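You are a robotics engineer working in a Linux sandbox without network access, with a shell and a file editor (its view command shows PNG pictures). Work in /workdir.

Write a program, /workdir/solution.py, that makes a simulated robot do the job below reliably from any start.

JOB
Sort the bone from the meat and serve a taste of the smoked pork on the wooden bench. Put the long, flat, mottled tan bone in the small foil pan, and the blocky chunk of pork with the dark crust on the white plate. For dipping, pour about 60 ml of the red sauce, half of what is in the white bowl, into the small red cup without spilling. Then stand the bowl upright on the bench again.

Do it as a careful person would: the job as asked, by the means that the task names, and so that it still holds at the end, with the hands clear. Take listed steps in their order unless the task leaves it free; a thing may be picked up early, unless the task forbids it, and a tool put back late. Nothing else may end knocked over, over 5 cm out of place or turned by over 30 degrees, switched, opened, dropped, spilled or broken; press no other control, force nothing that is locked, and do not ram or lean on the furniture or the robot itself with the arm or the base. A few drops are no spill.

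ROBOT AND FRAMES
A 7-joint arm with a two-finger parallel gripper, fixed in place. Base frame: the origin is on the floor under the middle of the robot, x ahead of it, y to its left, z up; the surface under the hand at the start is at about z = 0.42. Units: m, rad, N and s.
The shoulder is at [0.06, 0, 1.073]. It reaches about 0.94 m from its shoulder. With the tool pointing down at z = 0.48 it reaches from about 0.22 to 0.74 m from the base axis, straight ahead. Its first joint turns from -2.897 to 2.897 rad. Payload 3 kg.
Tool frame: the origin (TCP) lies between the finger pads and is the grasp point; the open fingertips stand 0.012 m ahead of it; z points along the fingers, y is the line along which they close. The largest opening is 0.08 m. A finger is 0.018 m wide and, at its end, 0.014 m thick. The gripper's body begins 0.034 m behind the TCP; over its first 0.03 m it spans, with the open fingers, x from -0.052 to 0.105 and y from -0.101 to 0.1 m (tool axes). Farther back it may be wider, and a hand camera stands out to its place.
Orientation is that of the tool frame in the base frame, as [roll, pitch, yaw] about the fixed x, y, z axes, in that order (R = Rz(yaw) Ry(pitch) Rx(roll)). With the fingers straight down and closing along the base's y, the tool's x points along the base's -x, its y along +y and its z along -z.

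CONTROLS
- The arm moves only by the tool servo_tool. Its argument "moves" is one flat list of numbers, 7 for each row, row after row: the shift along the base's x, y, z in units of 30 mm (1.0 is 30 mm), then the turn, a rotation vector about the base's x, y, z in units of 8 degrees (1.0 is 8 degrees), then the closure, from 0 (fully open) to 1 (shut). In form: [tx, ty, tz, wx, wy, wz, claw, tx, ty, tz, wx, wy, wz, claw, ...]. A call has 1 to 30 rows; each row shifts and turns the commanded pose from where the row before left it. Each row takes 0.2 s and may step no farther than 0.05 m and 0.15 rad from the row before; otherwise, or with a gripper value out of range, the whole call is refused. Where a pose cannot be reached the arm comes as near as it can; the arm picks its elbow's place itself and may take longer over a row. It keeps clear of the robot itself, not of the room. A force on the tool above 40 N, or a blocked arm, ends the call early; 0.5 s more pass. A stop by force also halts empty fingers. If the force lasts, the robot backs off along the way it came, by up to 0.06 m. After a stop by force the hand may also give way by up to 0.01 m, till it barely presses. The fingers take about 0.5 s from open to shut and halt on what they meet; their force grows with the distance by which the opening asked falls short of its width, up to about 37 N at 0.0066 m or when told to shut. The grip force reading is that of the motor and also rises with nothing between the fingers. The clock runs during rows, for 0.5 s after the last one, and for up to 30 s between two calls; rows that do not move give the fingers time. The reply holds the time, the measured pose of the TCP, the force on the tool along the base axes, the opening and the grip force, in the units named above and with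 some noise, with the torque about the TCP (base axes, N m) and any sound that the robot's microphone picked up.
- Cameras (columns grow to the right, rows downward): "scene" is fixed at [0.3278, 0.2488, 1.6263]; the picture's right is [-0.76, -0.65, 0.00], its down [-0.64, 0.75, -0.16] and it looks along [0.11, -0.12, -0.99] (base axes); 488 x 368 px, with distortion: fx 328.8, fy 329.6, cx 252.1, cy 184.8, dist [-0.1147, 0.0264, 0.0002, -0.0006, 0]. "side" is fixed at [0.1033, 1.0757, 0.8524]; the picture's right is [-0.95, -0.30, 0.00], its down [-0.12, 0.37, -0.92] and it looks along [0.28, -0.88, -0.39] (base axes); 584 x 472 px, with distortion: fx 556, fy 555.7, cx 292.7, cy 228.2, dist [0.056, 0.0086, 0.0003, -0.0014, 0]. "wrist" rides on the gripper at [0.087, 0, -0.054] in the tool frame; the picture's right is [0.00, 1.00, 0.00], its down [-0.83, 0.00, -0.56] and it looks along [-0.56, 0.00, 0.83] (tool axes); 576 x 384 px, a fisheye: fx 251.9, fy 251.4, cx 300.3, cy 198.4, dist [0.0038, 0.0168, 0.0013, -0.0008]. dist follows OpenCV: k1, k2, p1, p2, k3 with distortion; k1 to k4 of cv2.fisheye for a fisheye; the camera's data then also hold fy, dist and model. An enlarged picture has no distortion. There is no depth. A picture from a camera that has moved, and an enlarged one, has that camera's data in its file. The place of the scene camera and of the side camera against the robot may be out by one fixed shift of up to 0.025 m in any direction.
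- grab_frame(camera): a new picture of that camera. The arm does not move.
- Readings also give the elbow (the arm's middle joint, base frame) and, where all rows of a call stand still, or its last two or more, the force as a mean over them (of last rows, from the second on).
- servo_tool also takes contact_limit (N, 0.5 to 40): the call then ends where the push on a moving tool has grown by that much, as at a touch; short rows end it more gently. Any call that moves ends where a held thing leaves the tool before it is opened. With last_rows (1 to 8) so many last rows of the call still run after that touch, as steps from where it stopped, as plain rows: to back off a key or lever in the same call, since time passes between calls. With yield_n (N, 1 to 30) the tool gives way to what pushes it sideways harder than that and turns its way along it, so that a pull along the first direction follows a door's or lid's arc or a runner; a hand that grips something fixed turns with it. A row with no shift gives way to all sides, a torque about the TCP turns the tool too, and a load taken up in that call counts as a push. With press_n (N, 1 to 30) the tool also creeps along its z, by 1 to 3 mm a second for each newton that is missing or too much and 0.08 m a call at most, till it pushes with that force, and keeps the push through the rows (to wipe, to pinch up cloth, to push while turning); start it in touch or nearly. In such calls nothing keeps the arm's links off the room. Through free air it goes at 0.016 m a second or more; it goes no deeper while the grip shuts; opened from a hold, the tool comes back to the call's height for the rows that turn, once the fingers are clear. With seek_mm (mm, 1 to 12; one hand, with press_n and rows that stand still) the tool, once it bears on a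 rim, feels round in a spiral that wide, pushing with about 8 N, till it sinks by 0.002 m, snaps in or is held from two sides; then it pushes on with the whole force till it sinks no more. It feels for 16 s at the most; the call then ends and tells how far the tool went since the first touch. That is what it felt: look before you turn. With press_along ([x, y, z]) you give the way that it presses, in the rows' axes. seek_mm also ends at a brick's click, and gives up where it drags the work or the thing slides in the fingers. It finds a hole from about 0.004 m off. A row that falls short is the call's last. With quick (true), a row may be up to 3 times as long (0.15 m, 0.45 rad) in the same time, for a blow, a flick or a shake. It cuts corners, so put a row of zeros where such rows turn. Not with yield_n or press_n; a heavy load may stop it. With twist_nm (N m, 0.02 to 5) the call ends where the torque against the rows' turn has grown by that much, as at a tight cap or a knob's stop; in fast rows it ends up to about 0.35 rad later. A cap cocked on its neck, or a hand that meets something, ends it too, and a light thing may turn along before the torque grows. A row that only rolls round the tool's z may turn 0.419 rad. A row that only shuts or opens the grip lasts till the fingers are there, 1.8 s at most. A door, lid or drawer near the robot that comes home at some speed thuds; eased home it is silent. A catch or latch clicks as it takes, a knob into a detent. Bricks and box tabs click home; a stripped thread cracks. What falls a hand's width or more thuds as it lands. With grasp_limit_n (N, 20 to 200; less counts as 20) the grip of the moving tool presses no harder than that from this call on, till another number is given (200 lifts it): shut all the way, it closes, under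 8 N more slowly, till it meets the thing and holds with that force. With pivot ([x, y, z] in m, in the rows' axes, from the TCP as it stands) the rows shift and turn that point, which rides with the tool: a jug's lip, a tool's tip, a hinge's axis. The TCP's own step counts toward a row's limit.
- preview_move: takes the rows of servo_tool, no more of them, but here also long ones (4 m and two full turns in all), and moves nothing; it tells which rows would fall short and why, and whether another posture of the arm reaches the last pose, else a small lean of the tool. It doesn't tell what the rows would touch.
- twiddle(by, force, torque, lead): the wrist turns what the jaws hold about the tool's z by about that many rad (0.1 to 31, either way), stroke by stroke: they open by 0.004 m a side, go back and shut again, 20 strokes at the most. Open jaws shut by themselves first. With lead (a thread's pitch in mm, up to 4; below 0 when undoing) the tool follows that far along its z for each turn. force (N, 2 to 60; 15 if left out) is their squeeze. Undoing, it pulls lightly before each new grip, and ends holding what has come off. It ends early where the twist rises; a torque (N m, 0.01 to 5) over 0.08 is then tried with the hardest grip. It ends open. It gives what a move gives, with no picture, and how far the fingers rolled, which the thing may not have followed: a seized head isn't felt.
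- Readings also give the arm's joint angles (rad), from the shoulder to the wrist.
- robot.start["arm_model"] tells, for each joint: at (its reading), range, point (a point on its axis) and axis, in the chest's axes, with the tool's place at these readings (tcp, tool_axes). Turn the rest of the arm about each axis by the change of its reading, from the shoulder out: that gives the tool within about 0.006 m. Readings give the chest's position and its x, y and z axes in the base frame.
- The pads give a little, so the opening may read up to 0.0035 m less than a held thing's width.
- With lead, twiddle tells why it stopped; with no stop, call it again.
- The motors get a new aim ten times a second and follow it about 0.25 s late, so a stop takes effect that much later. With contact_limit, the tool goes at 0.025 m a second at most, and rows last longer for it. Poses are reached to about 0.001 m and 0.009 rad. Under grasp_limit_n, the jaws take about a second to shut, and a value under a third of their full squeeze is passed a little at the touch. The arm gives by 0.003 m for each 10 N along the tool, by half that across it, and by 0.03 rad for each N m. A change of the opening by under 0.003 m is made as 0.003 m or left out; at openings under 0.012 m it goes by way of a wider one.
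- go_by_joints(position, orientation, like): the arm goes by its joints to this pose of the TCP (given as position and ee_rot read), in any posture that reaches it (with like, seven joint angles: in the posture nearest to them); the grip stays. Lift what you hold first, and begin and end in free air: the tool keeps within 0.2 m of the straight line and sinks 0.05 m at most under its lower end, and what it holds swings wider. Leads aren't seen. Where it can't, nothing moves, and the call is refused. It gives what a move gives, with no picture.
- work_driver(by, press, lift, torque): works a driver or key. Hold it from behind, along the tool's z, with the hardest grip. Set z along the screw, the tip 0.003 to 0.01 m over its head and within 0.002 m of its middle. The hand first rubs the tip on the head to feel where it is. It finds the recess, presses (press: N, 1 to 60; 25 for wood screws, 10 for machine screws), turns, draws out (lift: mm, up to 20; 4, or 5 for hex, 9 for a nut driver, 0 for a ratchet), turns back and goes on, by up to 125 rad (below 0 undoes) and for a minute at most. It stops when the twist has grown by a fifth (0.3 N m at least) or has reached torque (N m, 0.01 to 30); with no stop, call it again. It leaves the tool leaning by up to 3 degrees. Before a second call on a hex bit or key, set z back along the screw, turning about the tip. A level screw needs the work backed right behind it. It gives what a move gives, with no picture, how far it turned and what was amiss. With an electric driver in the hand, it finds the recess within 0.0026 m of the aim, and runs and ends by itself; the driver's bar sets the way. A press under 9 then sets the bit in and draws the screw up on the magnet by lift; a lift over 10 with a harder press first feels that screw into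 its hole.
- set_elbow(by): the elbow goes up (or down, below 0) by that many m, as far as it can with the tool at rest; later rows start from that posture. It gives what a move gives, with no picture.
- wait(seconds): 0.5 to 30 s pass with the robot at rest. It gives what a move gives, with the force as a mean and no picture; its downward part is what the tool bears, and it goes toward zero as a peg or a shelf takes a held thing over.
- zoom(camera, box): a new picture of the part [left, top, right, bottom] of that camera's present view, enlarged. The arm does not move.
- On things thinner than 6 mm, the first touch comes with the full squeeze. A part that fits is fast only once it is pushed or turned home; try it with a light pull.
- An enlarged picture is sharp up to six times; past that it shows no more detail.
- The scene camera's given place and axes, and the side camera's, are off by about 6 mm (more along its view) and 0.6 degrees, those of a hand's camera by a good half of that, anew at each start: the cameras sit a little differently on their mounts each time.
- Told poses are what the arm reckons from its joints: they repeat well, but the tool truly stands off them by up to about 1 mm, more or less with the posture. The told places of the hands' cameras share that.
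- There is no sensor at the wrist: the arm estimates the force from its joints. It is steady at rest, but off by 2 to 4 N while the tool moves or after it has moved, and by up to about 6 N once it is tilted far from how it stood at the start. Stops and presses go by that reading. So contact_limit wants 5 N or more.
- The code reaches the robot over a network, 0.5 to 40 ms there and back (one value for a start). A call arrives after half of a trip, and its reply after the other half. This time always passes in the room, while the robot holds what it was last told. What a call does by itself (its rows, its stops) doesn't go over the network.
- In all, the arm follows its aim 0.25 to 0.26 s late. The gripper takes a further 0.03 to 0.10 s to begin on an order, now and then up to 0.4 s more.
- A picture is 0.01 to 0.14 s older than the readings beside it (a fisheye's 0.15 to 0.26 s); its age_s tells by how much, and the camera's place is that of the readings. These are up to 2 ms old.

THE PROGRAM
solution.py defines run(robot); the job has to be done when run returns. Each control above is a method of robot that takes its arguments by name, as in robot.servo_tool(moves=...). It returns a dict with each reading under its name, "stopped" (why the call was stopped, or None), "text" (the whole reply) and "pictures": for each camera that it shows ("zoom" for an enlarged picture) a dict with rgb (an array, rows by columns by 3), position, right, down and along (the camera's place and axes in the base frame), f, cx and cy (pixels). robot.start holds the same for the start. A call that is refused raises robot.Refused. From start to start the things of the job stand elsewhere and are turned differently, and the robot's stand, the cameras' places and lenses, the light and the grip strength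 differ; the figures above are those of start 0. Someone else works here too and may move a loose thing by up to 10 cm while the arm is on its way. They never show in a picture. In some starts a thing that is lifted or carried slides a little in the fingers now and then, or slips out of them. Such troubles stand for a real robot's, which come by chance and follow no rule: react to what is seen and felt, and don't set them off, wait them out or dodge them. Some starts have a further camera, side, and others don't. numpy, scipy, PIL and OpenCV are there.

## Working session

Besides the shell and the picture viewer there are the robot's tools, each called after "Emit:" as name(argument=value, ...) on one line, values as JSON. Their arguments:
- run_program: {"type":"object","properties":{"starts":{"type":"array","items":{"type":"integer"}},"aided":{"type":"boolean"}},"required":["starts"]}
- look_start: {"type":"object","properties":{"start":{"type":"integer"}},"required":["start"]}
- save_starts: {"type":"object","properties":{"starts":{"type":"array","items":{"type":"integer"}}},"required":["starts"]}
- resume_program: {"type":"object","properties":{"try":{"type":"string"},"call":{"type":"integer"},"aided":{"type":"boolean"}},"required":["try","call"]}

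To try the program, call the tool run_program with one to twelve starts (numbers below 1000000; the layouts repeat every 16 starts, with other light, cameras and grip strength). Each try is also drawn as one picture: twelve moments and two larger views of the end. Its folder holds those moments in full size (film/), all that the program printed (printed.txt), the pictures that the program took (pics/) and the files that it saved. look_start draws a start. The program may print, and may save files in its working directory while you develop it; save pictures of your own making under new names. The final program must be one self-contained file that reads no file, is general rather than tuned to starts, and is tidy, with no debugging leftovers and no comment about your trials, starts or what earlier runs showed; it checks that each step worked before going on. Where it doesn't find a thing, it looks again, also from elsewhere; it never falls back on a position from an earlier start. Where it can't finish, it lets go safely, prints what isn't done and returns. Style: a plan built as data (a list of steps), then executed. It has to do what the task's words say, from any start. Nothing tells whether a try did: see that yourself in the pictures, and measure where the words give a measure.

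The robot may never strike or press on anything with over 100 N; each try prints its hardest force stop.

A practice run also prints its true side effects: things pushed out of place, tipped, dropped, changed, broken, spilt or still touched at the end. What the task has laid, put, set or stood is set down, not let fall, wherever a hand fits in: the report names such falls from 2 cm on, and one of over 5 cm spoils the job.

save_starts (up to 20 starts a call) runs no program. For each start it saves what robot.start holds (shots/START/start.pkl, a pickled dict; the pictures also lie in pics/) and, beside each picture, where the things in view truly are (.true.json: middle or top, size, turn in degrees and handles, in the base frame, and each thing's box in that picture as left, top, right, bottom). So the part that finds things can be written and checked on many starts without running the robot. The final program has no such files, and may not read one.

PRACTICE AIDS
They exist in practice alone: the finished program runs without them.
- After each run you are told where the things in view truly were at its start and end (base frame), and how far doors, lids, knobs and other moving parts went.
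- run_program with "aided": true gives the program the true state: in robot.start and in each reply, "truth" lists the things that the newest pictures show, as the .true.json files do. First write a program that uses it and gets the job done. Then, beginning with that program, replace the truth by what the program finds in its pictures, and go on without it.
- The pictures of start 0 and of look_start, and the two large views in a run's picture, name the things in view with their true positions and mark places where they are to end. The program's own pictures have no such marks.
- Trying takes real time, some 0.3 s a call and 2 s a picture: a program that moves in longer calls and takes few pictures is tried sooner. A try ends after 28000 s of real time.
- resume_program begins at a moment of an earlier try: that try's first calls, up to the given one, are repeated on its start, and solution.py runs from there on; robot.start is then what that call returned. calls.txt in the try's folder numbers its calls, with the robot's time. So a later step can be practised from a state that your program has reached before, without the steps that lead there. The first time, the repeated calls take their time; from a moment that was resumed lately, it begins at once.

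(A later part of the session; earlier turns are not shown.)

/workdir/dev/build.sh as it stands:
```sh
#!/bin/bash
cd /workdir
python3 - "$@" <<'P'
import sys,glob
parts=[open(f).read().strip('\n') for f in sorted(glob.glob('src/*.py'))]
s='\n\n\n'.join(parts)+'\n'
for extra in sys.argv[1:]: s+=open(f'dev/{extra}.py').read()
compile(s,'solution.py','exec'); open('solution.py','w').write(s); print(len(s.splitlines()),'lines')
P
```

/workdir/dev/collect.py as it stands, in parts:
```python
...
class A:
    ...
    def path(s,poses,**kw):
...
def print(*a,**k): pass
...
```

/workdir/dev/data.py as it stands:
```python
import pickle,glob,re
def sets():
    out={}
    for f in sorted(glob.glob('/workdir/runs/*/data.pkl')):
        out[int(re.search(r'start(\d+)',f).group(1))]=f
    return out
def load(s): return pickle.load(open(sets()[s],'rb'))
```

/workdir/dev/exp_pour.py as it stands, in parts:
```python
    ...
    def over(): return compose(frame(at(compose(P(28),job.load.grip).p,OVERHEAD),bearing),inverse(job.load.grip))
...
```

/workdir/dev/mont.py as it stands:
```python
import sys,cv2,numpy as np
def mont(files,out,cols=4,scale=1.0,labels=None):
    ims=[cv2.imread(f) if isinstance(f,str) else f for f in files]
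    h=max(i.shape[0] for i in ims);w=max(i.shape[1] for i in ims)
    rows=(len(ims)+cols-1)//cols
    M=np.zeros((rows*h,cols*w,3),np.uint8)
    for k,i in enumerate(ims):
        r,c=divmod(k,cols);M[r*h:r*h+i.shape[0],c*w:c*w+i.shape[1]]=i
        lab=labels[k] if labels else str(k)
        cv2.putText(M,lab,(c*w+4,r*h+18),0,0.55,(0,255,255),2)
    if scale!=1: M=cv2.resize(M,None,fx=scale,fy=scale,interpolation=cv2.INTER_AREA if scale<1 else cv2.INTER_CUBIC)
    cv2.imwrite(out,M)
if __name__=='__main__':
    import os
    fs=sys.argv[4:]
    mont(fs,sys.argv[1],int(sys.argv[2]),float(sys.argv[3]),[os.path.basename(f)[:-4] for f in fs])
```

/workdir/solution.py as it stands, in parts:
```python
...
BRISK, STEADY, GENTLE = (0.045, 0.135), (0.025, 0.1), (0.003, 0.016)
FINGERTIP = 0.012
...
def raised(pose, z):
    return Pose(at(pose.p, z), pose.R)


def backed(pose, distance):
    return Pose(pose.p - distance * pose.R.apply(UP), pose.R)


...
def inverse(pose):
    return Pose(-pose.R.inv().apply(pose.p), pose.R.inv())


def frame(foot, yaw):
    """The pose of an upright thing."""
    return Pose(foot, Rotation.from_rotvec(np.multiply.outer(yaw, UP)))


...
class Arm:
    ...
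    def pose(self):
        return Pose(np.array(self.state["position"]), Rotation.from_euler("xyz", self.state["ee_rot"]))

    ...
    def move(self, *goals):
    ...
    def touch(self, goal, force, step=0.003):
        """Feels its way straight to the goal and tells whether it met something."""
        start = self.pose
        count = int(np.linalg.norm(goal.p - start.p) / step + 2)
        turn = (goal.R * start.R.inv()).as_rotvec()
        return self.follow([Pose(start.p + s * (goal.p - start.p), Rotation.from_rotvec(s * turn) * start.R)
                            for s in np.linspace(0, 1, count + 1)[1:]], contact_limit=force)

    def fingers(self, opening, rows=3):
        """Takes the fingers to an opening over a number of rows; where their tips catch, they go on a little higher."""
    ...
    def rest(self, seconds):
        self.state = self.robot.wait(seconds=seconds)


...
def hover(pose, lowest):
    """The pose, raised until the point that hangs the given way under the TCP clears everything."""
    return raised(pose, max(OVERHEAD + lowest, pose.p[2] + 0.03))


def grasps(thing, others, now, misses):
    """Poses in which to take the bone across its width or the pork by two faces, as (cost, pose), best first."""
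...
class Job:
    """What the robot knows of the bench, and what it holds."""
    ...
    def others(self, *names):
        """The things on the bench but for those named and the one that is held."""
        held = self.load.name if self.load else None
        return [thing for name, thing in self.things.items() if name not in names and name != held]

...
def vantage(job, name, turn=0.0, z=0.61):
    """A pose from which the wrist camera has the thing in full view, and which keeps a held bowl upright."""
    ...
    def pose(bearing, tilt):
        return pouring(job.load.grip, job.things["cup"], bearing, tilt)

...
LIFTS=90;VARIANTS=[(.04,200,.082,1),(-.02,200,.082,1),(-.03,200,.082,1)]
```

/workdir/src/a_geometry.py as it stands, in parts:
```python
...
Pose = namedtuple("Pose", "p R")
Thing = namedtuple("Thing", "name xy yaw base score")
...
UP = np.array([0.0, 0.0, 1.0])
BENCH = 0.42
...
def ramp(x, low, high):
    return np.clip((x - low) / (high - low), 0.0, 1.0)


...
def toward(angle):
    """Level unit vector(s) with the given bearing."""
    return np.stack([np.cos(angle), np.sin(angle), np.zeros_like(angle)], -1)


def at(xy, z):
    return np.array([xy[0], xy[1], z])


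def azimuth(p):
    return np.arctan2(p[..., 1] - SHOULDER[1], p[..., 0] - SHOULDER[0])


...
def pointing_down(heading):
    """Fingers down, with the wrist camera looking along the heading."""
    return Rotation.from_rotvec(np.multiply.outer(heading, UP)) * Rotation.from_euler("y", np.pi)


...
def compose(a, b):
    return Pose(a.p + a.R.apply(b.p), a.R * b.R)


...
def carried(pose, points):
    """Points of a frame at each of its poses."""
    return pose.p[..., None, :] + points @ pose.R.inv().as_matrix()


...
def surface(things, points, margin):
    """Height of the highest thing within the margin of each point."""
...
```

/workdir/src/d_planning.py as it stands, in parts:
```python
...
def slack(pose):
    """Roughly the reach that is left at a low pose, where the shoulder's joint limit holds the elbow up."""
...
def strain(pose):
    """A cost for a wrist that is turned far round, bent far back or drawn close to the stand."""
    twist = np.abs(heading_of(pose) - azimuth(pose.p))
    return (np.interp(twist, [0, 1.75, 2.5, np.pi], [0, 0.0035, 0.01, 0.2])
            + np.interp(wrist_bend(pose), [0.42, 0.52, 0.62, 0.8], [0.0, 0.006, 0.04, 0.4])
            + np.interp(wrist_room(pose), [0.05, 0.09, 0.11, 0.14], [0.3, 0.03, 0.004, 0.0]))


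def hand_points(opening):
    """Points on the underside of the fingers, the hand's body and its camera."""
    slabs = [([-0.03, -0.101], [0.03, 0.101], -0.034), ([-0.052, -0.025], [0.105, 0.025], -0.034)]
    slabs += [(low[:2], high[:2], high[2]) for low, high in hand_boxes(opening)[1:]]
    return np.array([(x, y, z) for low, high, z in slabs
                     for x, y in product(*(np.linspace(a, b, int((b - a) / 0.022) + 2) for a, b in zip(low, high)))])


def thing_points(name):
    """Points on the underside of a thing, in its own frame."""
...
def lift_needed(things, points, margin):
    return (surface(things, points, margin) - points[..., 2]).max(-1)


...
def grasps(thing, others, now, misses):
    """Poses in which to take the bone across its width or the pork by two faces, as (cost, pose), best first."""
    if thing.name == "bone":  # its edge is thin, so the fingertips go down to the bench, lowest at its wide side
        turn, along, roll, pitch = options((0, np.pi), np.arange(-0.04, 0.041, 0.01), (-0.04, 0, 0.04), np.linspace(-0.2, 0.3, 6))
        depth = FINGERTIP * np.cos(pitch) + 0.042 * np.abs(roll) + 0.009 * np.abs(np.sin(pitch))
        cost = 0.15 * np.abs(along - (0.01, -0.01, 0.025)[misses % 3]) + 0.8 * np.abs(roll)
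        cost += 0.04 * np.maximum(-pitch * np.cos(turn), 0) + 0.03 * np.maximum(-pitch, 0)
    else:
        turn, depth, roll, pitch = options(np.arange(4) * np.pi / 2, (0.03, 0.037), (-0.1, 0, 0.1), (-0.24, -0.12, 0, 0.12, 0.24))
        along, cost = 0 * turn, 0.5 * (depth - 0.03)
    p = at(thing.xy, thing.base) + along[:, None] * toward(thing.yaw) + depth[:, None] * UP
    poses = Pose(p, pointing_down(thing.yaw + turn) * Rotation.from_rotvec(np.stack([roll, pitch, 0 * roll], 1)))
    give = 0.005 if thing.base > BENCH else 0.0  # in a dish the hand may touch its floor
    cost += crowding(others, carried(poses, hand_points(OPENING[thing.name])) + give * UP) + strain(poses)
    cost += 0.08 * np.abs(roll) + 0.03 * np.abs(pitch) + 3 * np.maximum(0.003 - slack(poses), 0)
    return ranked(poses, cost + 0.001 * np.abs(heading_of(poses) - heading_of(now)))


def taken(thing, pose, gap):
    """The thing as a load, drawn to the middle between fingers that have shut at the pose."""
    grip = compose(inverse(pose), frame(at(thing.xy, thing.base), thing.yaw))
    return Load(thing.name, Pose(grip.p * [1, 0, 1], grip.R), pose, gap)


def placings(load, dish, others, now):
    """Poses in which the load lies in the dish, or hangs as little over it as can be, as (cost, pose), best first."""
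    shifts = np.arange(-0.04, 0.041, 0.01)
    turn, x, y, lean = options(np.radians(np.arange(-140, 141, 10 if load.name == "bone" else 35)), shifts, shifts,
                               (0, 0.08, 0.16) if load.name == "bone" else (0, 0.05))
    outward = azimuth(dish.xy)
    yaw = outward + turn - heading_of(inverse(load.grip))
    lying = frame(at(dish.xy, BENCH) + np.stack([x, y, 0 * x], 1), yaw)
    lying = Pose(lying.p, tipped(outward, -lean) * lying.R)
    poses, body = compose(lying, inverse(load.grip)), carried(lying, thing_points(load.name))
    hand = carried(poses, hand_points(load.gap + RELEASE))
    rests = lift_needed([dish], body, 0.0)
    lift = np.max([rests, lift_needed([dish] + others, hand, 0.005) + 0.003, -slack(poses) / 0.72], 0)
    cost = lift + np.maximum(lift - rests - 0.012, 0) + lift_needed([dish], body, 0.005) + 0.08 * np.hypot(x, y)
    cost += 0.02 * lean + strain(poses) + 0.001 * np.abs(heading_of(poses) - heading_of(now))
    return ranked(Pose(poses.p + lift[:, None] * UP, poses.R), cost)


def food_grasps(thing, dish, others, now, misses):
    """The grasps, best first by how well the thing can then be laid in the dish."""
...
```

```bash
cd /workdir && python3 - <<'P'
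def sub(f,a,b):
    s=open(f).read(); assert s.count(a)==1,(f,a,s.count(a)); open(f,'w').write(s.replace(a,b))
D='src/d_planning.py'
sub(D,'''        cost += 0.04 * np.maximum(-pitch * np.cos(turn), 0)''','''        cost += 0.015 * ramp(np.abs(along - 0.005), 0.015, 0.025)  # held by an end it is ill balanced
        cost += 0.04 * np.maximum(-pitch * np.cos(turn), 0)''')
P
cat > dev/ev11.py <<'P'
import sys,time;sys.path.insert(0,'dev')
import data,numpy as np
exec('\n'.join(open(f'src/{f}.py').read() for f in('a_geometry','b_vision','c_arm','d_planning')))
N={'bone':'shoulder bone','pan':'small foil water pan','pork':'piece of pork','bowl':'sauce bowl','cup':'ramekin','plate':'side plate'}
for s in range(16,32):
    T=data.load(s)[3][2]; th={n:Thing(n,np.array(T[N[n]]['centre'][:2]),np.radians(T[N[n]]['yaw']),BENCH,1) for n in N}
    b,pan=th['bone'],th['pan']; oth=[th['pork'],th['bowl'],th['cup'],th['plate']]; now=Pose(at(b.xy,.6),pointing_down(azimuth(b.xy)))
    g=food_grasps(b,pan,oth,now,0)[0]
    ld=taken(b,g,.045); w=placings(ld,pan,oth,g); lying=compose(w[0][1],ld.grip); drop=-lift_needed([pan],carried(lying,thing_points('bone')),0.)
    near={t.name:min(m for m in (0,.004,.008,.012,.018,.026,.1,1) if m==1 or ((surface([t],P,m)>BENCH)&(P[:,2]<surface([t],P,m)+.001+.3*m)).any()) for t in oth+[pan] for P in [carried(g,hand_points(.066))]}
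    print(s%16,f"al{(g.p[:2]-b.xy)@toward(b.yaw)[:2]*1e3:.0f} lean{np.degrees(np.arccos(-g.R.apply(UP)[2])):.0f} drop{drop*1e3:.0f} centre{(lying.p[2]-BENCH-.002)*1e3:.0f} slack{slack(w[0][1])*1e3:.0f}",{k:v for k,v in near.items() if v<.1},flush=True)
P
python3 dev/ev11.py
```

```text
0 al0 lean0 drop14 centre14 slack0 {'bowl': 0.026}
1 al10 lean0 drop11 centre11 slack17 {}
2 al20 lean0 drop12 centre12 slack13 {'bowl': 0.026}
3 al-40 lean0 drop18 centre21 slack1 {'bowl': 0.026, 'pan': 0.026}
4 al0 lean2 drop15 centre24 slack1 {'pan': 0.004}
5 al-40 lean12 drop10 centre19 slack1 {'pork': 0.008, 'pan': 0.008}
6 al20 lean11 drop16 centre19 slack1 {}
7 al-10 lean0 drop23 centre28 slack1 {}
8 al-40 lean11 drop20 centre20 slack1 {'bowl': 0.008}
9 al-40 lean0 drop13 centre16 slack24 {'bowl': 0.004}
10 al20 lean0 drop11 centre14 slack2 {'bowl': 0.008}
11 al10 leannan drop10 centre10 slack3 {}
12 al10 lean17 drop13 centre13 slack35 {'pan': 0.018}
13 al-40 lean12 drop14 centre14 slack20 {'pan': 0.012}
14 al20 lean0 drop11 centre15 slack2 {}
15 al10 lean0 drop12 centre12 slack0 {}/workdir/dev/ev11.py:11: RuntimeWarning: invalid value encountered in arccos
  print(s%16,f"al{(g.p[:2]-b.xy)@toward(b.yaw)[:2]*1e3:.0f} lean{np.degrees(np.arccos(-g.R.apply(UP)[2])):.0f} drop{drop*1e3:.0f} centre{(lying.p[2]-BENCH-.002)*1e3:.0f} slack{slack(w[0][1])*1e3:.0f}",{k:v for k,v in near.items() if v<.1},flush=True)
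```

```bash
cd /workdir && python3 - <<'P'
def sub(f,a,b):
    s=open(f).read(); assert s.count(a)==1,(f,a,s.count(a)); open(f,'w').write(s.replace(a,b))
D='src/d_planning.py'
sub(D,'''    cost = lift + np.maximum(lift - rests - 0.012, 0) + lift_needed([dish], body, 0.005) + 0.08 * np.hypot(x, y)
    cost += 0.02 * lean + strain(poses)''','''    cost = lift + np.interp(lift - rests, [0.012, 0.017, 0.05], [0.0, 0.005, 0.14]) + lift_needed([dish], body, 0.005)
    cost += 0.08 * np.hypot(x, y) + 0.02 * lean + strain(poses)''')
P
python3 dev/ev11.py 2>/dev/null | sed -n '4,9p'; dev/build.sh tail
```

```text
3 al-40 lean0 drop15 centre17 slack1 {'bowl': 0.026, 'pan': 0.026}
4 al0 lean2 drop15 centre24 slack1 {'pan': 0.004}
5 al-40 lean12 drop10 centre19 slack1 {'pork': 0.008, 'pan': 0.008}
6 al20 lean11 drop16 centre19 slack1 {}
7 al-10 lean0 drop5 centre21 slack0 {}
8 al-40 lean11 drop16 centre16 slack1 {'bowl': 0.008}
1366 lines
```

Emit:
run_program(starts=[87,84,102,106,92,83,85,89], aided=true)

```text
start 87: the program ran to its end; ended at 425 s after 195 calls; force stops 0; side effects: pork right bone tipped; picture: runs/043_start87/film.png
truly, at the start (base frame, m): shoulder bone middle [0.336, 0.528, 0.426], turned 38.0 degrees; small foil water pan middle [0.542, 0.487, 0.445], turned -76.0 degrees; piece of pork middle [0.606, 0.186, 0.447], turned 171.0 degrees; side plate middle [0.54, -0.155, 0.43], turned 142.0 degrees; sauce bowl middle [0.442, 0.255, 0.451], turned -166.0 degrees; ramekin middle [0.399, 0.095, 0.443], turned -25.0 degrees; right deck bench top [0.49, 0.25, 0.42], turned -90.0 degrees
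truly, at the end (base frame, m): shoulder bone middle [0.542, 0.48, 0.43], turned 76.0 degrees; small foil water pan middle [0.542, 0.487, 0.445], turned -76.0 degrees; piece of pork middle [0.542, -0.155, 0.453], turned 163.0 degrees; side plate middle [0.54, -0.155, 0.43], turned 142.0 degrees; sauce bowl middle [0.443, 0.258, 0.451], turned -162.0 degrees; ramekin middle [0.399, 0.095, 0.443], turned -25.0 degrees; right deck bench top [0.49, 0.25, 0.42], turned -90.0 degrees
Trying to put the bone in the foil pan: a move was stopped in row 6: the held thing left the tool.
While letting go: the bone slipped out of the fingers.
About 56 ml of sauce are in the cup.
The job is done.

start 84: the program ran to its end; ended at 437 s after 189 calls; force stops 0; side effects: none; picture: runs/043_start84/film.png
truly, at the start (base frame, m): shoulder bone middle [0.609, -0.038, 0.426], turned 41.0 degrees; small foil water pan middle [0.721, -0.17, 0.445], turned -135.0 degrees; piece of pork middle [0.545, -0.289, 0.447], turned -82.0 degrees; side plate middle [0.161, -0.519, 0.43], turned -63.0 degrees; sauce bowl middle [0.436, -0.175, 0.451], turned 55.0 degrees; ramekin middle [0.352, -0.358, 0.443], turned 47.0 degrees; right deck bench top [0.311, -0.452, 0.42], turned -135.0 degrees; meat claw middle [0.79, 0.083, 0.431], turned -135.0 degrees
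truly, at the end (base frame, m): shoulder bone middle [0.719, -0.179, 0.43], turned 18.0 degrees; small foil water pan middle [0.721, -0.17, 0.445], turned -135.0 degrees; piece of pork middle [0.161, -0.517, 0.453], turned -79.0 degrees; side plate middle [0.161, -0.519, 0.43], turned -63.0 degrees; sauce bowl middle [0.439, -0.178, 0.451], turned 60.0 degrees; ramekin middle [0.352, -0.358, 0.443], turned 47.0 degrees; right deck bench top [0.311, -0.452, 0.42], turned -135.0 degrees
About 59 ml of sauce are in the cup.
The job is done.

start 102: the program ran to its end; ended at 502 s after 198 calls; force stops 0; side effects: none; picture: runs/043_start102/film.png
truly, at the start (base frame, m): shoulder bone middle [0.38, 0.437, 0.426], turned 0.0 degrees; small foil water pan middle [0.58, 0.437, 0.445], turned -90.0 degrees; piece of pork middle [0.623, 0.082, 0.447], turned 73.0 degrees; side plate middle [0.554, -0.351, 0.43], turned 2.0 degrees; sauce bowl middle [0.411, 0.159, 0.451], turned -49.0 degrees; ramekin middle [0.329, -0.067, 0.443], turned -100.0 degrees; right deck bench top [0.49, -0.15, 0.42], turned -90.0 degrees
truly, at the end (base frame, m): shoulder bone middle [0.573, 0.433, 0.43], turned -72.0 degrees; small foil water pan middle [0.58, 0.437, 0.445], turned -90.0 degrees; piece of pork middle [0.557, -0.354, 0.453], turned 59.0 degrees; side plate middle [0.554, -0.351, 0.43], turned 2.0 degrees; sauce bowl middle [0.413, 0.158, 0.451], turned -49.0 degrees; ramekin middle [0.329, -0.067, 0.443], turned -100.0 degrees; right deck bench top [0.49, -0.15, 0.42], turned -90.0 degrees
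About 60 ml of sauce are in the cup.
The job is done.

start 106: the program ran to its end; ended at 455 s after 191 calls; force stops 0; side effects: none; picture: runs/043_start106/film.png
truly, at the start (base frame, m): shoulder bone middle [0.568, 0.03, 0.426], turned -45.0 degrees; small foil water pan middle [0.709, -0.111, 0.445], turned -135.0 degrees; piece of pork middle [0.58, -0.211, 0.447], turned 138.0 degrees; side plate middle [0.194, -0.436, 0.43], turned -115.0 degrees; sauce bowl middle [0.429, -0.089, 0.451], turned 39.0 degrees; ramekin middle [0.33, -0.267, 0.443], turned 93.0 degrees; right deck bench top [0.24, -0.453, 0.42], turned -135.0 degrees
truly, at the end (base frame, m): shoulder bone middle [0.696, -0.116, 0.43], turned -111.0 degrees; small foil water pan middle [0.709, -0.111, 0.445], turned -135.0 degrees; piece of pork middle [0.195, -0.439, 0.453], turned 17.0 degrees; side plate middle [0.194, -0.436, 0.43], turned -115.0 degrees; sauce bowl middle [0.429, -0.092, 0.451], turned 39.0 degrees; ramekin middle [0.33, -0.267, 0.443], turned 93.0 degrees; right deck bench top [0.24, -0.453, 0.42], turned -135.0 degrees
About 60 ml of sauce are in the cup.
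The job is done.

start 92: the program ran to its end; ended at 511 s after 235 calls; force stops 0; side effects: none; picture: runs/043_start92/film.png
truly, at the start (base frame, m): shoulder bone middle [0.393, 0.121, 0.426], turned 123.0 degrees; small foil water pan middle [0.59, 0.118, 0.445], turned -7.0 degrees; piece of pork middle [0.629, -0.08, 0.447], turned -79.0 degrees; side plate middle [0.44, -0.484, 0.43], turned 76.0 degrees; sauce bowl middle [0.466, -0.149, 0.451], turned -177.0 degrees; ramekin middle [0.402, -0.294, 0.443], turned -79.0 degrees; right deck bench top [0.54, -0.15, 0.42], turned -90.0 degrees
truly, at the end (base frame, m): shoulder bone middle [0.592, 0.118, 0.43], turned -8.0 degrees; small foil water pan middle [0.59, 0.118, 0.445], turned -7.0 degrees; piece of pork middle [0.44, -0.484, 0.453], turned -139.0 degrees; side plate middle [0.44, -0.484, 0.43], turned 76.0 degrees; sauce bowl middle [0.468, -0.152, 0.451], turned -172.0 degrees; ramekin middle [0.402, -0.294, 0.443], turned -79.0 degrees; right deck bench top [0.54, -0.15, 0.42], turned -90.0 degrees
Trying to put the pork on the plate: the pork is not to be seen.
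About 60 ml of sauce are in the cup.
The job is done.

start 83: the program ran to its end; ended at 552 s after 280 calls; force stops 0; side effects: pork right bone tipped; pork right piece8 was dropped, not set down; piece of pork was let fall 9 cm into its place; picture: runs/043_start83/film.png
truly, at the start (base frame, m): shoulder bone middle [0.462, 0.315, 0.426], turned -165.0 degrees; small foil water pan middle [0.661, 0.305, 0.445], turned -85.0 degrees; piece of pork middle [0.63, 0.021, 0.447], turned 51.0 degrees; side plate middle [0.573, -0.381, 0.43], turned 153.0 degrees; sauce bowl middle [0.441, 0.143, 0.451], turned -123.0 degrees; ramekin middle [0.508, -0.08, 0.443], turned 29.0 degrees; right deck bench top [0.54, -0.1, 0.42], turned -90.0 degrees
truly, at the end (base frame, m): shoulder bone middle [0.66, 0.306, 0.43], turned -74.0 degrees; small foil water pan middle [0.661, 0.305, 0.445], turned -85.0 degrees; piece of pork middle [0.63, -0.039, 0.447], turned 7.0 degrees; side plate middle [0.573, -0.381, 0.43], turned 153.0 degrees; sauce bowl middle [0.445, 0.142, 0.451], turned -123.0 degrees; ramekin middle [0.508, -0.08, 0.443], turned 29.0 degrees; right deck bench top [0.54, -0.1, 0.42], turned -90.0 degrees
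Trying to put the bone in the foil pan: a move was stopped in row 5: the held thing left the tool.
While letting go: the bone slipped out of the fingers.
Trying to put the pork on the plate: a move was stopped in row 6: the held thing left the tool.
While letting go: the pork slipped out of the fingers.
Trying to put the pork on the plate: the pork is not where it was at each look.
Trying to put the pork on the plate: the pork is not where it was at each look.
Trying to put the pork on the plate: the pork is not where it was at each look.
Trying to put the pork on the plate: a move was stopped in row 7: the held thing left the tool.
While letting go: the pork slipped out of the fingers.
About 55 ml of sauce are in the cup.
Not done: put the pork on the plate.

start 85: the program ran to its end; ended at 420 s after 188 calls; force stops 0; side effects: none; picture: runs/043_start85/film.png
truly, at the start (base frame, m): shoulder bone middle [0.445, 0.293, 0.426], turned -87.0 degrees; small foil water pan middle [0.611, 0.421, 0.445], turned 11.0 degrees; piece of pork middle [0.545, 0.265, 0.447], turned 168.0 degrees; side plate middle [0.615, -0.348, 0.43], turned 93.0 degrees; sauce bowl middle [0.392, 0.062, 0.451], turned 136.0 degrees; ramekin middle [0.563, 0.009, 0.443], turned 65.0 degrees; right deck bench top [0.49, 0.15, 0.42], turned -90.0 degrees
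truly, at the end (base frame, m): shoulder bone middle [0.618, 0.409, 0.43], turned -3.0 degrees; small foil water pan middle [0.611, 0.421, 0.445], turned 11.0 degrees; piece of pork middle [0.617, -0.348, 0.453], turned 59.0 degrees; side plate middle [0.615, -0.348, 0.43], turned 93.0 degrees; sauce bowl middle [0.394, 0.066, 0.451], turned 130.0 degrees; ramekin middle [0.563, 0.009, 0.443], turned 65.0 degrees; right deck bench top [0.49, 0.15, 0.42], turned -90.0 degrees
About 59 ml of sauce are in the cup.
The job is done.

start 89: the program ran to its end; ended at 431 s after 188 calls; force stops 0; side effects: none; picture: runs/043_start89/film.png
truly, at the start (base frame, m): shoulder bone middle [0.355, 0.303, 0.426], turned 13.0 degrees; small foil water pan middle [0.58, 0.368, 0.445], turned -90.0 degrees; piece of pork middle [0.623, 0.056, 0.447], turned 49.0 degrees; side plate middle [0.384, -0.342, 0.43], turned 31.0 degrees; sauce bowl middle [0.417, 0.145, 0.451], turned 72.0 degrees; ramekin middle [0.486, -0.051, 0.443], turned -125.0 degrees; right deck bench top [0.49, -0.15, 0.42], turned -90.0 degrees
truly, at the end (base frame, m): shoulder bone middle [0.579, 0.375, 0.43], turned 87.0 degrees; small foil water pan middle [0.58, 0.368, 0.445], turned -90.0 degrees; piece of pork middle [0.385, -0.344, 0.453], turned 44.0 degrees; side plate middle [0.384, -0.342, 0.43], turned 31.0 degrees; sauce bowl middle [0.419, 0.143, 0.451], turned 73.0 degrees; ramekin middle [0.486, -0.051, 0.443], turned -125.0 degrees; right deck bench top [0.49, -0.15, 0.42], turned -90.0 degrees
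About 57 ml of sauce are in the cup.
The job is done.
```

```bash
cd /workdir && python3 dev/slips.py | tail -2; grep -v "^   #" runs/043_start83/log.txt | sed -n '/pick_up (.pork/,/take_bowl/p' | cut -c1-120 | head -60; echo; grep -v "^   #" runs/043_start92/log.txt | sed -n '/pick_up (.pork/,/take_bowl/p' | cut -c1-120
```

```text
043_start83 36 put_ row 5 of 30 z0.527 from z0.515 gap0.0289 al-42 e[3.14, 0.0, -2.864] | flew [26. 42.] dyaw 11 tilt 4->175
043_start87 32 pick row 6 of 6 z0.514 from z0.432 gap0.0359 al-13 e[3.14, 0.0, -2.48] | flew [  4. -32.] dyaw 2 tilt 4->175
 123.3 == pick_up ('pork',)
 127.7 see[26] pork r0.12 [0.63  0.021] 50 s0.35 z0.610 err 0/-1
 130.5 see[27] cup r0.12 [ 0.508 -0.081] 0 s0.92 z0.610 err 1
 133.3 see[28] pork r0.12 [0.628 0.024] 46 s0.41 z0.514 err 4/-5
 133.3 see[29] pork r0.03 [0.629 0.024] 46 s0.42 z0.514 err 3/-5
 140.5 see[30] pork r0.1 [0.628 0.024] 46 s0.43 z0.453 err 4/-5
 146.6 TROUBLE a move was stopped in row 6: the held thing left the tool
 147.6 == pick_up ('pork',)
 150.4 see[31] pork r0.12 [0.625 0.005] 24 s0.31 z0.610 err 2/+4
 153.2 see[32] cup r0.12 [ 0.507 -0.081] 0 s0.92 z0.610 err 1
 156.0 see[33] pork r0.12 [0.635 0.001] -4 s0.23 z0.514 err 12/-24
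 159.1 see[34] pork r0.12 [0.625 0.004] 24 s0.29 z0.514 err 3/+4
 162.3 see[35] pork r0.12 [0.624 0.009] 20 s0.27 z0.514 err 3/+0
 162.3 see[36] pork r0.03 [0.634 0.001] -2 s0.23 z0.514 err 11/-22
 166.0 see[37] pork r0.12 [0.624 0.004] 26 s0.29 z0.514 err 2/+6
 169.1 see[38] pork r0.12 [0.624 0.008] 22 s0.26 z0.514 err 2/+2
 169.1 see[39] pork r0.03 [0.634 0.001] 2 s0.23 z0.514 err 11/-18
 172.6 see[40] pork r0.12 [0.622 0.008] 26 s0.30 z0.514 err 2/+6
 172.6 TROUBLE the pork is not where it was at each look
 174.2 == pick_up ('pork',)
 175.8 see[41] pork r0.12 [0.625 0.004] 26 s0.33 z0.610 err 3/+6
 178.3 see[42] cup r0.12 [ 0.508 -0.08 ] 0 s0.92 z0.610 err 0
 181.3 see[43] pork r0.12 [0.624 0.008] 20 s0.32 z0.515 err 2/+0
 183.6 see[44] pork r0.12 [0.634 0.001] 2 s0.24 z0.513 err 11/-18
 186.3 see[45] pork r0.12 [0.623 0.007] 26 s0.31 z0.515 err 1/+6
 189.1 see[46] pork r0.12 [0.635 0.001] 0 s0.21 z0.513 err 12/-20
 192.1 see[47] pork r0.12 [0.622 0.009] 24 s0.29 z0.514 err 3/+4
 194.9 see[48] pork r0.12 [0.634 0.001] 0 s0.23 z0.514 err 11/-20
 194.9 TROUBLE the pork is not where it was at each look
 196.6 == pick_up ('pork',)
 198.8 see[49] pork r0.12 [0.62  0.014] 20 s0.36 z0.610 err 9/+0
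 201.3 see[50] cup r0.12 [ 0.507 -0.081] 0 s0.92 z0.610 err 1
 203.9 see[51] pork r0.12 [0.636 0.001] 0 s0.23 z0.514 err 13/-20
 206.7 see[52] pork r0.12 [0.622 0.008] 26 s0.30 z0.514 err 2/+6
 209.6 see[53] pork r0.12 [0.634 0.002] 2 s0.25 z0.514 err 11/-18
 212.6 see[54] pork r0.12 [0.623 0.007] 26 s0.30 z0.514 err 1/+6
 215.4 see[55] pork r0.12 [0.634 0.001] 0 s0.22 z0.514 err 11/-20
 218.6 see[56] pork r0.12 [0.623 0.006] 28 s0.31 z0.514 err 1/+8
 218.6 TROUBLE the pork is not where it was at each look
 220.2 == pick_up ('pork',)
 221.8 see[57] pork r0.12 [0.625 0.004] 24 s0.35 z0.609 err 3/+4
 224.3 see[58] cup r0.12 [ 0.508 -0.081] 0 s0.92 z0.611 err 1
 227.1 see[59] pork r0.12 [0.626 0.005] 20 s0.28 z0.514 err 3/+0
 227.1 see[60] pork r0.03 [0.626 0.005] 20 s0.29 z0.514 err 3/+0
 234.6 see[61] pork r0.1 [0.622 0.007] 18 s0.25 z0.452 err 2/-2
 240.6 == put_down ('pork',)
 242.4 TROUBLE a move was stopped in row 7: the held thing left the tool
 243.5 == take_bowl ()

  95.7 == pick_up ('pork',)
  99.5 see[19] pork r0.12 [ 0.629 -0.08 ] 10 s0.71 z0.610 err 0/-1
 102.5 see[20] pan r0.12 [0.589 0.118] 174 s0.46 z0.610 err 1/+1
 106.2 see[21] bowl r0.12 [ 0.464 -0.149] 0 s0.71 z0.610 err 2
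 109.0 see[22] pork r0.12 [ 0.63  -0.082] 8 s0.71 z0.514 err 2/-3
 109.0 see[23] pork r0.03 [ 0.629 -0.082] 10 s0.68 z0.514 err 2/-1
 115.7 see[24] pork r0.1 [ 0.632 -0.082] 8 s0.44 z0.460 err 4/-3
 122.3 == put_down ('pork',)
 129.0 see[25] plate r0.12 [ 0.439 -0.484] 0 s0.75 z0.551 err 1
 129.0 see[26] plate r0.03 [ 0.438 -0.484] 0 s0.75 z0.551 err 2
 130.2 see[27] plate r0.12 [ 0.439 -0.484] 0 s0.76 z0.551 err 1
 130.2 see[28] plate r0.03 [ 0.439 -0.484] 0 s0.76 z0.551 err 1
 131.7 see[29] plate r0.1 [ 0.439 -0.484] 0 s0.73 z0.539 err 1
 146.2 == lies_in_dish ('pork',)
 147.7 see[30] plate r0.12 [ 0.439 -0.484] 0 s0.77 z0.611 err 1
 147.7 see[30] pork r0.12 [ 0.455 -0.493] -2 s0.05 LOW z0.611 err 19/-40
 149.6 see[31] pork r0.12 [ 0.455 -0.491] 2 s0.05 LOW z0.610 err 18/-36
 152.8 see[32] pork r0.12 [ 0.444 -0.5  ] 42 s0.13 LOW z0.610 err 16/+4
 161.8 see[35] pork r0.4 [ 0.44  -0.494] 42 s0.33 z0.721 err 9/+4
 171.1 see[36] pork r0.12 [ 0.44  -0.485] 32 s0.09 LOW z0.610 err 2/-6
 171.1 TROUBLE the pork is not to be seen
 172.8 == pick_up ('pork',)
 175.3 see[37] pork r0.12 [ 0.456 -0.492] -2 s0.06 LOW z0.610 err 19/-40
 178.5 see[38] pork r0.12 [ 0.442 -0.496] 42 s0.18 z0.610 err 12/+4
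 181.6 see[39] plate r0.12 [ 0.439 -0.483] 0 s0.76 z0.610 err 1
 183.8 see[40] pork r0.12 [ 0.434 -0.486] 34 s0.27 z0.514 err 4/-4
 186.1 see[41] pork r0.12 [ 0.435 -0.485] 36 s0.53 z0.514 err 3/-2
 186.1 see[42] pork r0.03 [ 0.434 -0.486] 34 s0.47 z0.514 err 4/-4
 192.5 see[43] pork r0.1 [ 0.435 -0.483] 36 s0.38 z0.463 err 4/-2
 199.1 == put_down ('pork',)
 200.5 see[44] plate r0.12 [ 0.439 -0.484] 0 s0.71 z0.543 err 1
 200.5 see[45] plate r0.03 [ 0.439 -0.484] 0 s0.74 z0.543 err 1
 201.9 see[46] plate r0.1 [ 0.438 -0.483] 0 s0.73 z0.531 err 2
 216.5 == lies_in_dish ('pork',)
 218.1 see[47] plate r0.12 [ 0.438 -0.484] 0 s0.77 z0.610 err 2
 218.1 see[47] pork r0.12 [ 0.44  -0.484] 38 s0.13 LOW z0.610 err 0/-3
 218.1 == take_bowl ()
```

```bash
cd /workdir && cat dev/lg.py; python3 dev/lg.py 043_start83 3 0.9 28 31 33 34 36 49 && cp view/a.png view/b.png && python3 dev/lg.py 043_start92 3 0.9 19 30 32 36 41 47
```

```text
import pickle,glob,sys,numpy as np,cv2
sys.path.insert(0,'/workdir/dev')
from mont import mont
exec('\n'.join(open(f).read() for f in sorted(glob.glob('/workdir/src/*.py'))))
N={'bone':'shoulder bone','pan':'small foil water pan','pork':'piece of pork','bowl':'sauce bowl','cup':'ramekin','plate':'side plate'}
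def load(run):
    L=pickle.load(open(glob.glob(f'/workdir/runs/{run}/log.pkl')[-1],'rb'))
    for e in L:
        v=e['view']; e['v']=View(v['data'],v['white'],v['mount'],Pose(v['tool'][0],Rotation.from_quat(v['tool'][1])),v['boxes'],None if v['bowl'] is None else Rim(*v['bowl']))
        e['things']={k:Thing(*t) for k,t in e['things'].items()}
    return L
def show(L,idx,out='/workdir/view/a.png',cols=3,scale=1):
    mont([L[i]['v'].data['rgb'][:,:,::-1].copy() for i in idx],out,cols,scale,[str(i) for i in idx])
if __name__=='__main__':
    L=load(sys.argv[1]); show(L,[int(x) for x in sys.argv[4:]],cols=int(sys.argv[2]),scale=float(sys.argv[3]))
```

View /workdir/view/b.png

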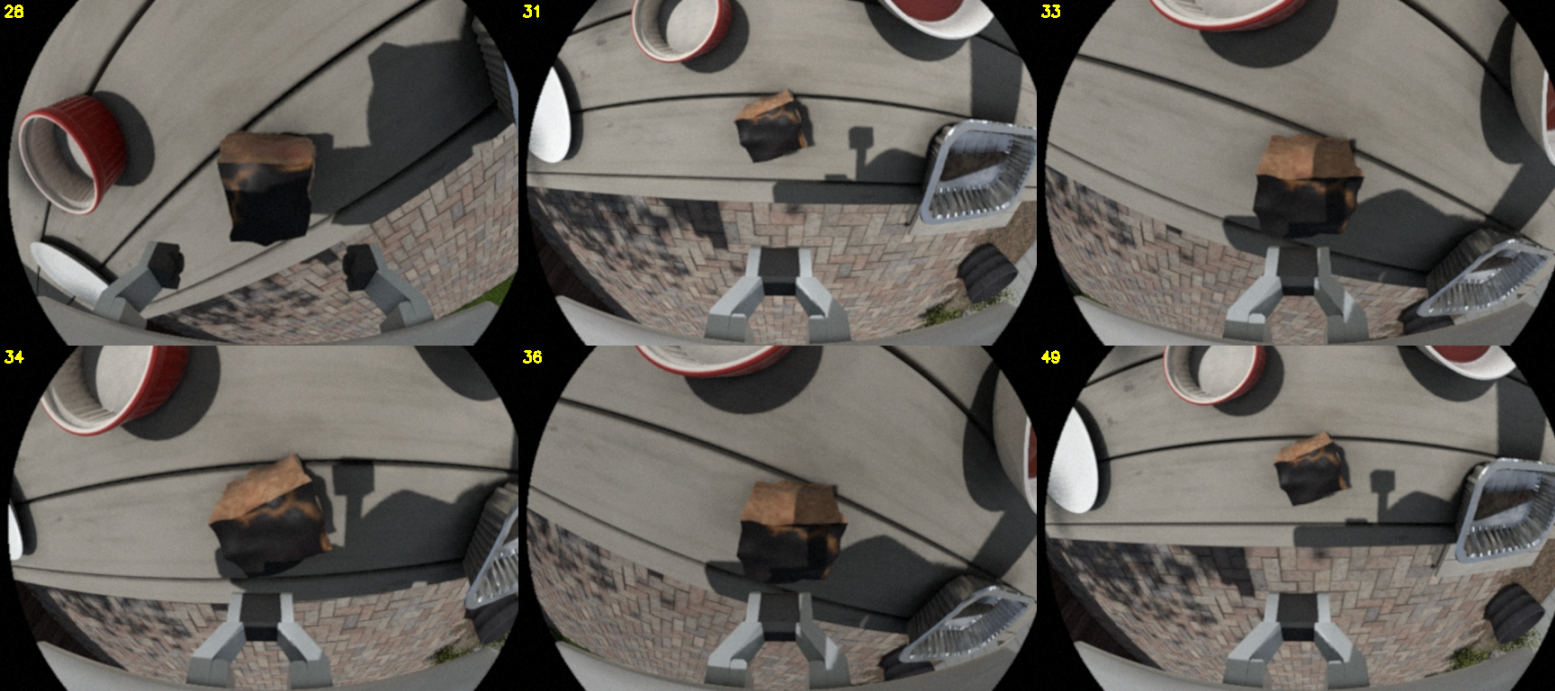

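View /workdir/view/a.png

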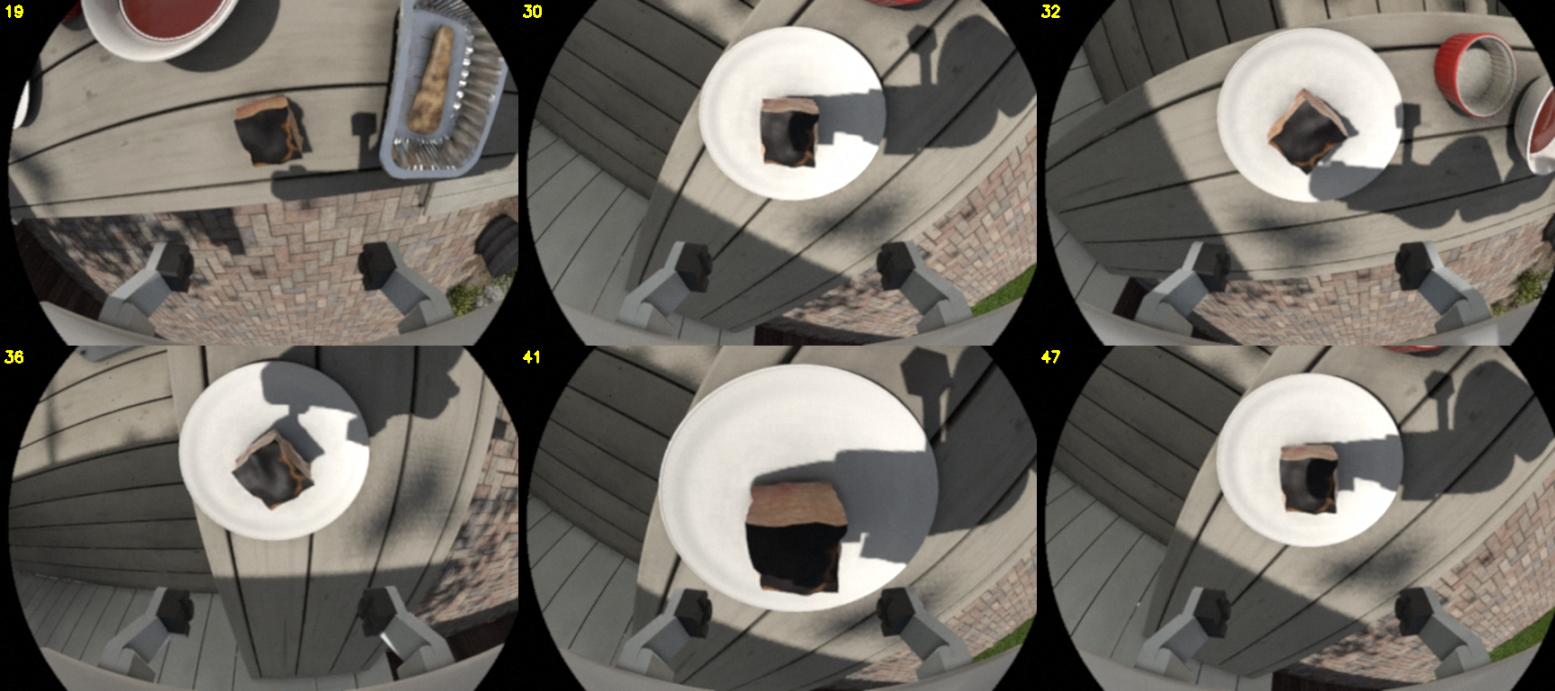

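```bash
cd /workdir && cat > dev/exp_flip.py <<'P'

_N={'bone':'shoulder bone','pan':'small foil water pan','pork':'piece of pork','bowl':'sauce bowl','cup':'ramekin','plate':'side plate'}
def ranked(poses, cost):
    return [(cost[k], Pose(poses.p[k], poses.R[int(k)])) for k in np.argsort(cost)[:400] if cost[k] < 0.5]
def run(robot):
    job=Job(robot); arm=job.arm; T={t['name']:t for t in robot.start['truth']}
    def upd():
        for t in robot.grab_frame(camera='wrist')['truth']: T[t['name']]=t
        for n in _N:
            if _N[n] in T: job.things[n]=Thing(n,np.array(T[_N[n]]['centre'][:2]),np.radians(T[_N[n]]['yaw']),BENCH,1.)
        return T[_N['bone']]
    upd(); home=job.things['bone']; res={}; k=0; rnd=0
    arm.move(vantage(job,'bone'))
    while k<LIFTS and rnd<LIFTS/2:
        t0=upd(); b=job.things['bone']; V=VARIANTS[rnd%len(VARIANTS)]; rnd+=1; ALONG,FORCE,LIFT=V; r=res.setdefault(V,[0,[]])
        if t0['centre'][2]>.431 or 20<t0['tilt']<160: print('odd',t0['tilt']); break
        G=grasps(b,job.others('bone'),arm.pose,0)
        G=[g for c,g in G if abs((g.p[:2]-b.xy)@toward(b.yaw)[:2]-ALONG)<.004 and c<.2]
        if not G: continue
        g=G[0]; arm.pace=BRISK
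        try:
            arm.move(hover(g,FINGERTIP)); arm.fingers(.066,1); arm.move(backed(g,.004)); arm.touch(g,5,.001)
            arm.state=robot.servo_tool(moves=[0.]*6+[arm.claw],grasp_limit_n=FORCE); at0=arm.pose
            dest=compose(frame(at(home.xy,BENCH),home.yaw),compose(inverse(frame(at(b.xy,BENCH),b.yaw)),at0))
            for rep in range(6):
                k+=1; arm.fingers(0.,6)
                if arm.gap<.015: arm.fingers(.066); break
                arm.pace=STEADY; at0=arm.pose; up=raised(at0,dest.p[2]+LIFT); over=raised(dest,up.p[2]); r[0]+=1
                try:
                    arm.move(up); arm.move(over,Pose(over.p+.04*toward(b.yaw),over.R),over,raised(dest,dest.p[2]+.0003)); arm.fingers(.06,2)
                except Trouble as e:
                    z=arm.pose.p[2]; here=arm.pose.p; arm.rest(.5); arm.pace=BRISK; arm.move(raised(arm.pose,.54),vantage(job,'bone')); t=upd()
                    if 'left' in str(e): r[1].append((z-dest.p[2]>LIFT-.003,abs(t['tilt']-t0['tilt'])>90))
                    break
            arm.pace=BRISK; arm.move(raised(arm.pose,max(.52,arm.pose.p[2])),vantage(job,'bone'))
        except Trouble as e: print(e); break
    for V,r in res.items():
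        a=np.array(r[1],bool).reshape(-1,2); print(V,'lifts',r[0],'early',(~a[:,0]).sum(),'flips',(a[~a[:,0],1]).sum(),'top',a[:,0].sum(),'flips',a[a[:,0],1].sum())
P
dev/build.sh exp_flip; echo "LIFTS=360;VARIANTS=[(-.04,200,.06),(-.04,20,.06),(-.04,200,.09),(-.04,20,.09)]" >> solution.py
```

```text
1345 lines
```

Emit:
run_program(starts=[70,71,79,87], aided=true)

```text
start 70: the program ran to its end; ended at 4268 s after 2318 calls; force stops 32, the hardest at 40 N; side effects: pork right bone tipped; picture: runs/044_start70/film.png
truly, at the start (base frame, m): shoulder bone middle [0.38, 0.437, 0.426], turned 0.0 degrees; small foil water pan middle [0.58, 0.437, 0.445], turned -90.0 degrees; piece of pork middle [0.623, 0.082, 0.447], turned 73.0 degrees; side plate middle [0.554, -0.351, 0.43], turned 2.0 degrees; sauce bowl middle [0.411, 0.159, 0.451], turned -49.0 degrees; ramekin middle [0.329, -0.067, 0.443], turned -100.0 degrees; right deck bench top [0.49, -0.15, 0.42], turned -90.0 degrees; meat claw middle [0.45, 0.665, 0.431], turned -90.0 degrees
truly, at the end (base frame, m): shoulder bone middle [0.382, 0.436, 0.426], turned 1.0 degrees; small foil water pan middle [0.58, 0.437, 0.445], turned -90.0 degrees; piece of pork middle [0.623, 0.082, 0.447], turned 73.0 degrees; side plate middle [0.554, -0.351, 0.43], turned 2.0 degrees; sauce bowl middle [0.411, 0.159, 0.451], turned -49.0 degrees; ramekin middle [0.329, -0.067, 0.443], turned -100.0 degrees; right deck bench top [0.49, -0.15, 0.42], turned -90.0 degrees; meat claw middle [0.45, 0.665, 0.431], turned -90.0 degrees
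(-0.04, 200, 0.06) lifts 93 early 1 flips 0 top 19 flips 3
(-0.04, 20, 0.06) lifts 102 early 0 flips 0 top 16 flips 0
(-0.04, 200, 0.09) lifts 64 early 12 flips 0 top 12 flips 1
(-0.04, 20, 0.09) lifts 106 early 12 flips 0 top 5 flips 1

start 71: the program ran to its end; ended at 791 s after 419 calls; force stops 1, the hardest at 40 N; side effects: pork right bone tipped; pork right bone is still touched; picture: runs/044_start71/film.png
truly, at the start (base frame, m): shoulder bone middle [0.336, 0.529, 0.426], turned 38.0 degrees; small foil water pan middle [0.542, 0.487, 0.445], turned -76.0 degrees; piece of pork middle [0.606, 0.186, 0.447], turned 171.0 degrees; side plate middle [0.54, -0.155, 0.43], turned 142.0 degrees; sauce bowl middle [0.442, 0.255, 0.451], turned -166.0 degrees; ramekin middle [0.399, 0.095, 0.443], turned -25.0 degrees; right deck bench top [0.49, 0.25, 0.42], turned -90.0 degrees
truly, at the end (base frame, m): shoulder bone middle [0.365, 0.598, 0.603], turned 63.0 degrees; small foil water pan middle [0.542, 0.487, 0.445], turned -76.0 degrees; piece of pork middle [0.606, 0.186, 0.447], turned 171.0 degrees; side plate middle [0.54, -0.155, 0.43], turned 142.0 degrees; sauce bowl middle [0.442, 0.255, 0.451], turned -166.0 degrees; ramekin middle [0.399, 0.095, 0.443], turned -25.0 degrees; right deck bench top [0.49, 0.25, 0.42], turned -90.0 degrees; meat claw middle [0.45, 0.705, 0.431], turned -90.0 degrees
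odd 175
(-0.04, 200, 0.06) lifts 23 early 0 flips 0 top 1 flips 1
(-0.04, 20, 0.06) lifts 21 early 0 flips 0 top 2 flips 0
(-0.04, 200, 0.09) lifts 14 early 2 flips 0 top 0 flips 0
(-0.04, 20, 0.09) lifts 18 early 0 flips 0 top 0 flips 0

start 79: the program ran to its end; ended at 4253 s after 2066 calls; force stops 7, the hardest at 40 N; side effects: shoulder bone was let fall 5 cm into its place; picture: runs/044_start79/film.png
truly, at the start (base frame, m): shoulder bone middle [0.357, 0.25, 0.426], turned 148.0 degrees; small foil water pan middle [0.633, 0.303, 0.445], turned -82.0 degrees; piece of pork middle [0.641, 0.053, 0.447], turned 149.0 degrees; side plate middle [0.523, -0.462, 0.43], turned 32.0 degrees; sauce bowl middle [0.394, 0.049, 0.451], turned -180.0 degrees; ramekin middle [0.433, -0.197, 0.443], turned -30.0 degrees; right deck bench top [0.49, -0.15, 0.42], turned -90.0 degrees; meat claw middle [0.45, 0.391, 0.431], turned -90.0 degrees
truly, at the end (base frame, m): shoulder bone middle [0.401, 0.239, 0.426], turned 135.0 degrees; small foil water pan middle [0.633, 0.303, 0.445], turned -82.0 degrees; piece of pork middle [0.641, 0.053, 0.447], turned 149.0 degrees; side plate middle [0.523, -0.462, 0.43], turned 32.0 degrees; sauce bowl middle [0.394, 0.049, 0.451], turned -180.0 degrees; ramekin middle [0.433, -0.197, 0.443], turned -30.0 degrees; right deck bench top [0.49, -0.15, 0.42], turned -90.0 degrees; meat claw middle [0.45, 0.391, 0.431], turned -90.0 degrees
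(-0.04, 200, 0.06) lifts 83 early 1 flips 0 top 10 flips 1
(-0.04, 20, 0.06) lifts 85 early 0 flips 0 top 11 flips 0
(-0.04, 200, 0.09) lifts 104 early 5 flips 1 top 1 flips 0
(-0.04, 20, 0.09) lifts 90 early 4 flips 0 top 8 flips 2

start 87: the program ran to its end; ended at 817 s after 435 calls; force stops 5, the hardest at 40 N; side effects: pork right bone tipped; pork right bone is still touched; picture: runs/044_start87/film.png
truly, at the start (base frame, m): shoulder bone middle [0.336, 0.528, 0.426], turned 38.0 degrees; small foil water pan middle [0.542, 0.487, 0.445], turned -76.0 degrees; piece of pork middle [0.606, 0.186, 0.447], turned 171.0 degrees; side plate middle [0.54, -0.155, 0.43], turned 142.0 degrees; sauce bowl middle [0.442, 0.255, 0.451], turned -166.0 degrees; ramekin middle [0.399, 0.095, 0.443], turned -25.0 degrees; right deck bench top [0.49, 0.25, 0.42], turned -90.0 degrees
truly, at the end (base frame, m): shoulder bone middle [0.374, 0.6, 0.602], turned 63.0 degrees; small foil water pan middle [0.542, 0.487, 0.445], turned -76.0 degrees; piece of pork middle [0.606, 0.186, 0.447], turned 171.0 degrees; side plate middle [0.54, -0.155, 0.43], turned 142.0 degrees; sauce bowl middle [0.442, 0.255, 0.451], turned -166.0 degrees; ramekin middle [0.399, 0.095, 0.443], turned -25.0 degrees; right deck bench top [0.49, 0.25, 0.42], turned -90.0 degrees; meat claw middle [0.45, 0.705, 0.431], turned -90.0 degrees
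odd 173
(-0.04, 200, 0.06) lifts 19 early 1 flips 0 top 1 flips 1
(-0.04, 20, 0.06) lifts 15 early 0 flips 0 top 3 flips 0
(-0.04, 200, 0.09) lifts 24 early 0 flips 0 top 0 flips 0
(-0.04, 20, 0.09) lifts 18 early 1 flips 0 top 0 flips 0
```

```bash
cd /workdir; python3 dev/lg.py 043_start87 3 0.9 $(grep -o 'see\[[0-9]*\] bone r0.12.*z0.61' runs/043_start87/log.txt | grep -o '\[[0-9]*\]' | tr -d '[]' | head -3) $(grep -o 'see\[[0-9]*\] bone r0.12.*z0.51' runs/043_start87/log.txt | grep -o '\[[0-9]*\]' | tr -d '[]' | sed -n '1p;$p')
```

```text
(no output)
```

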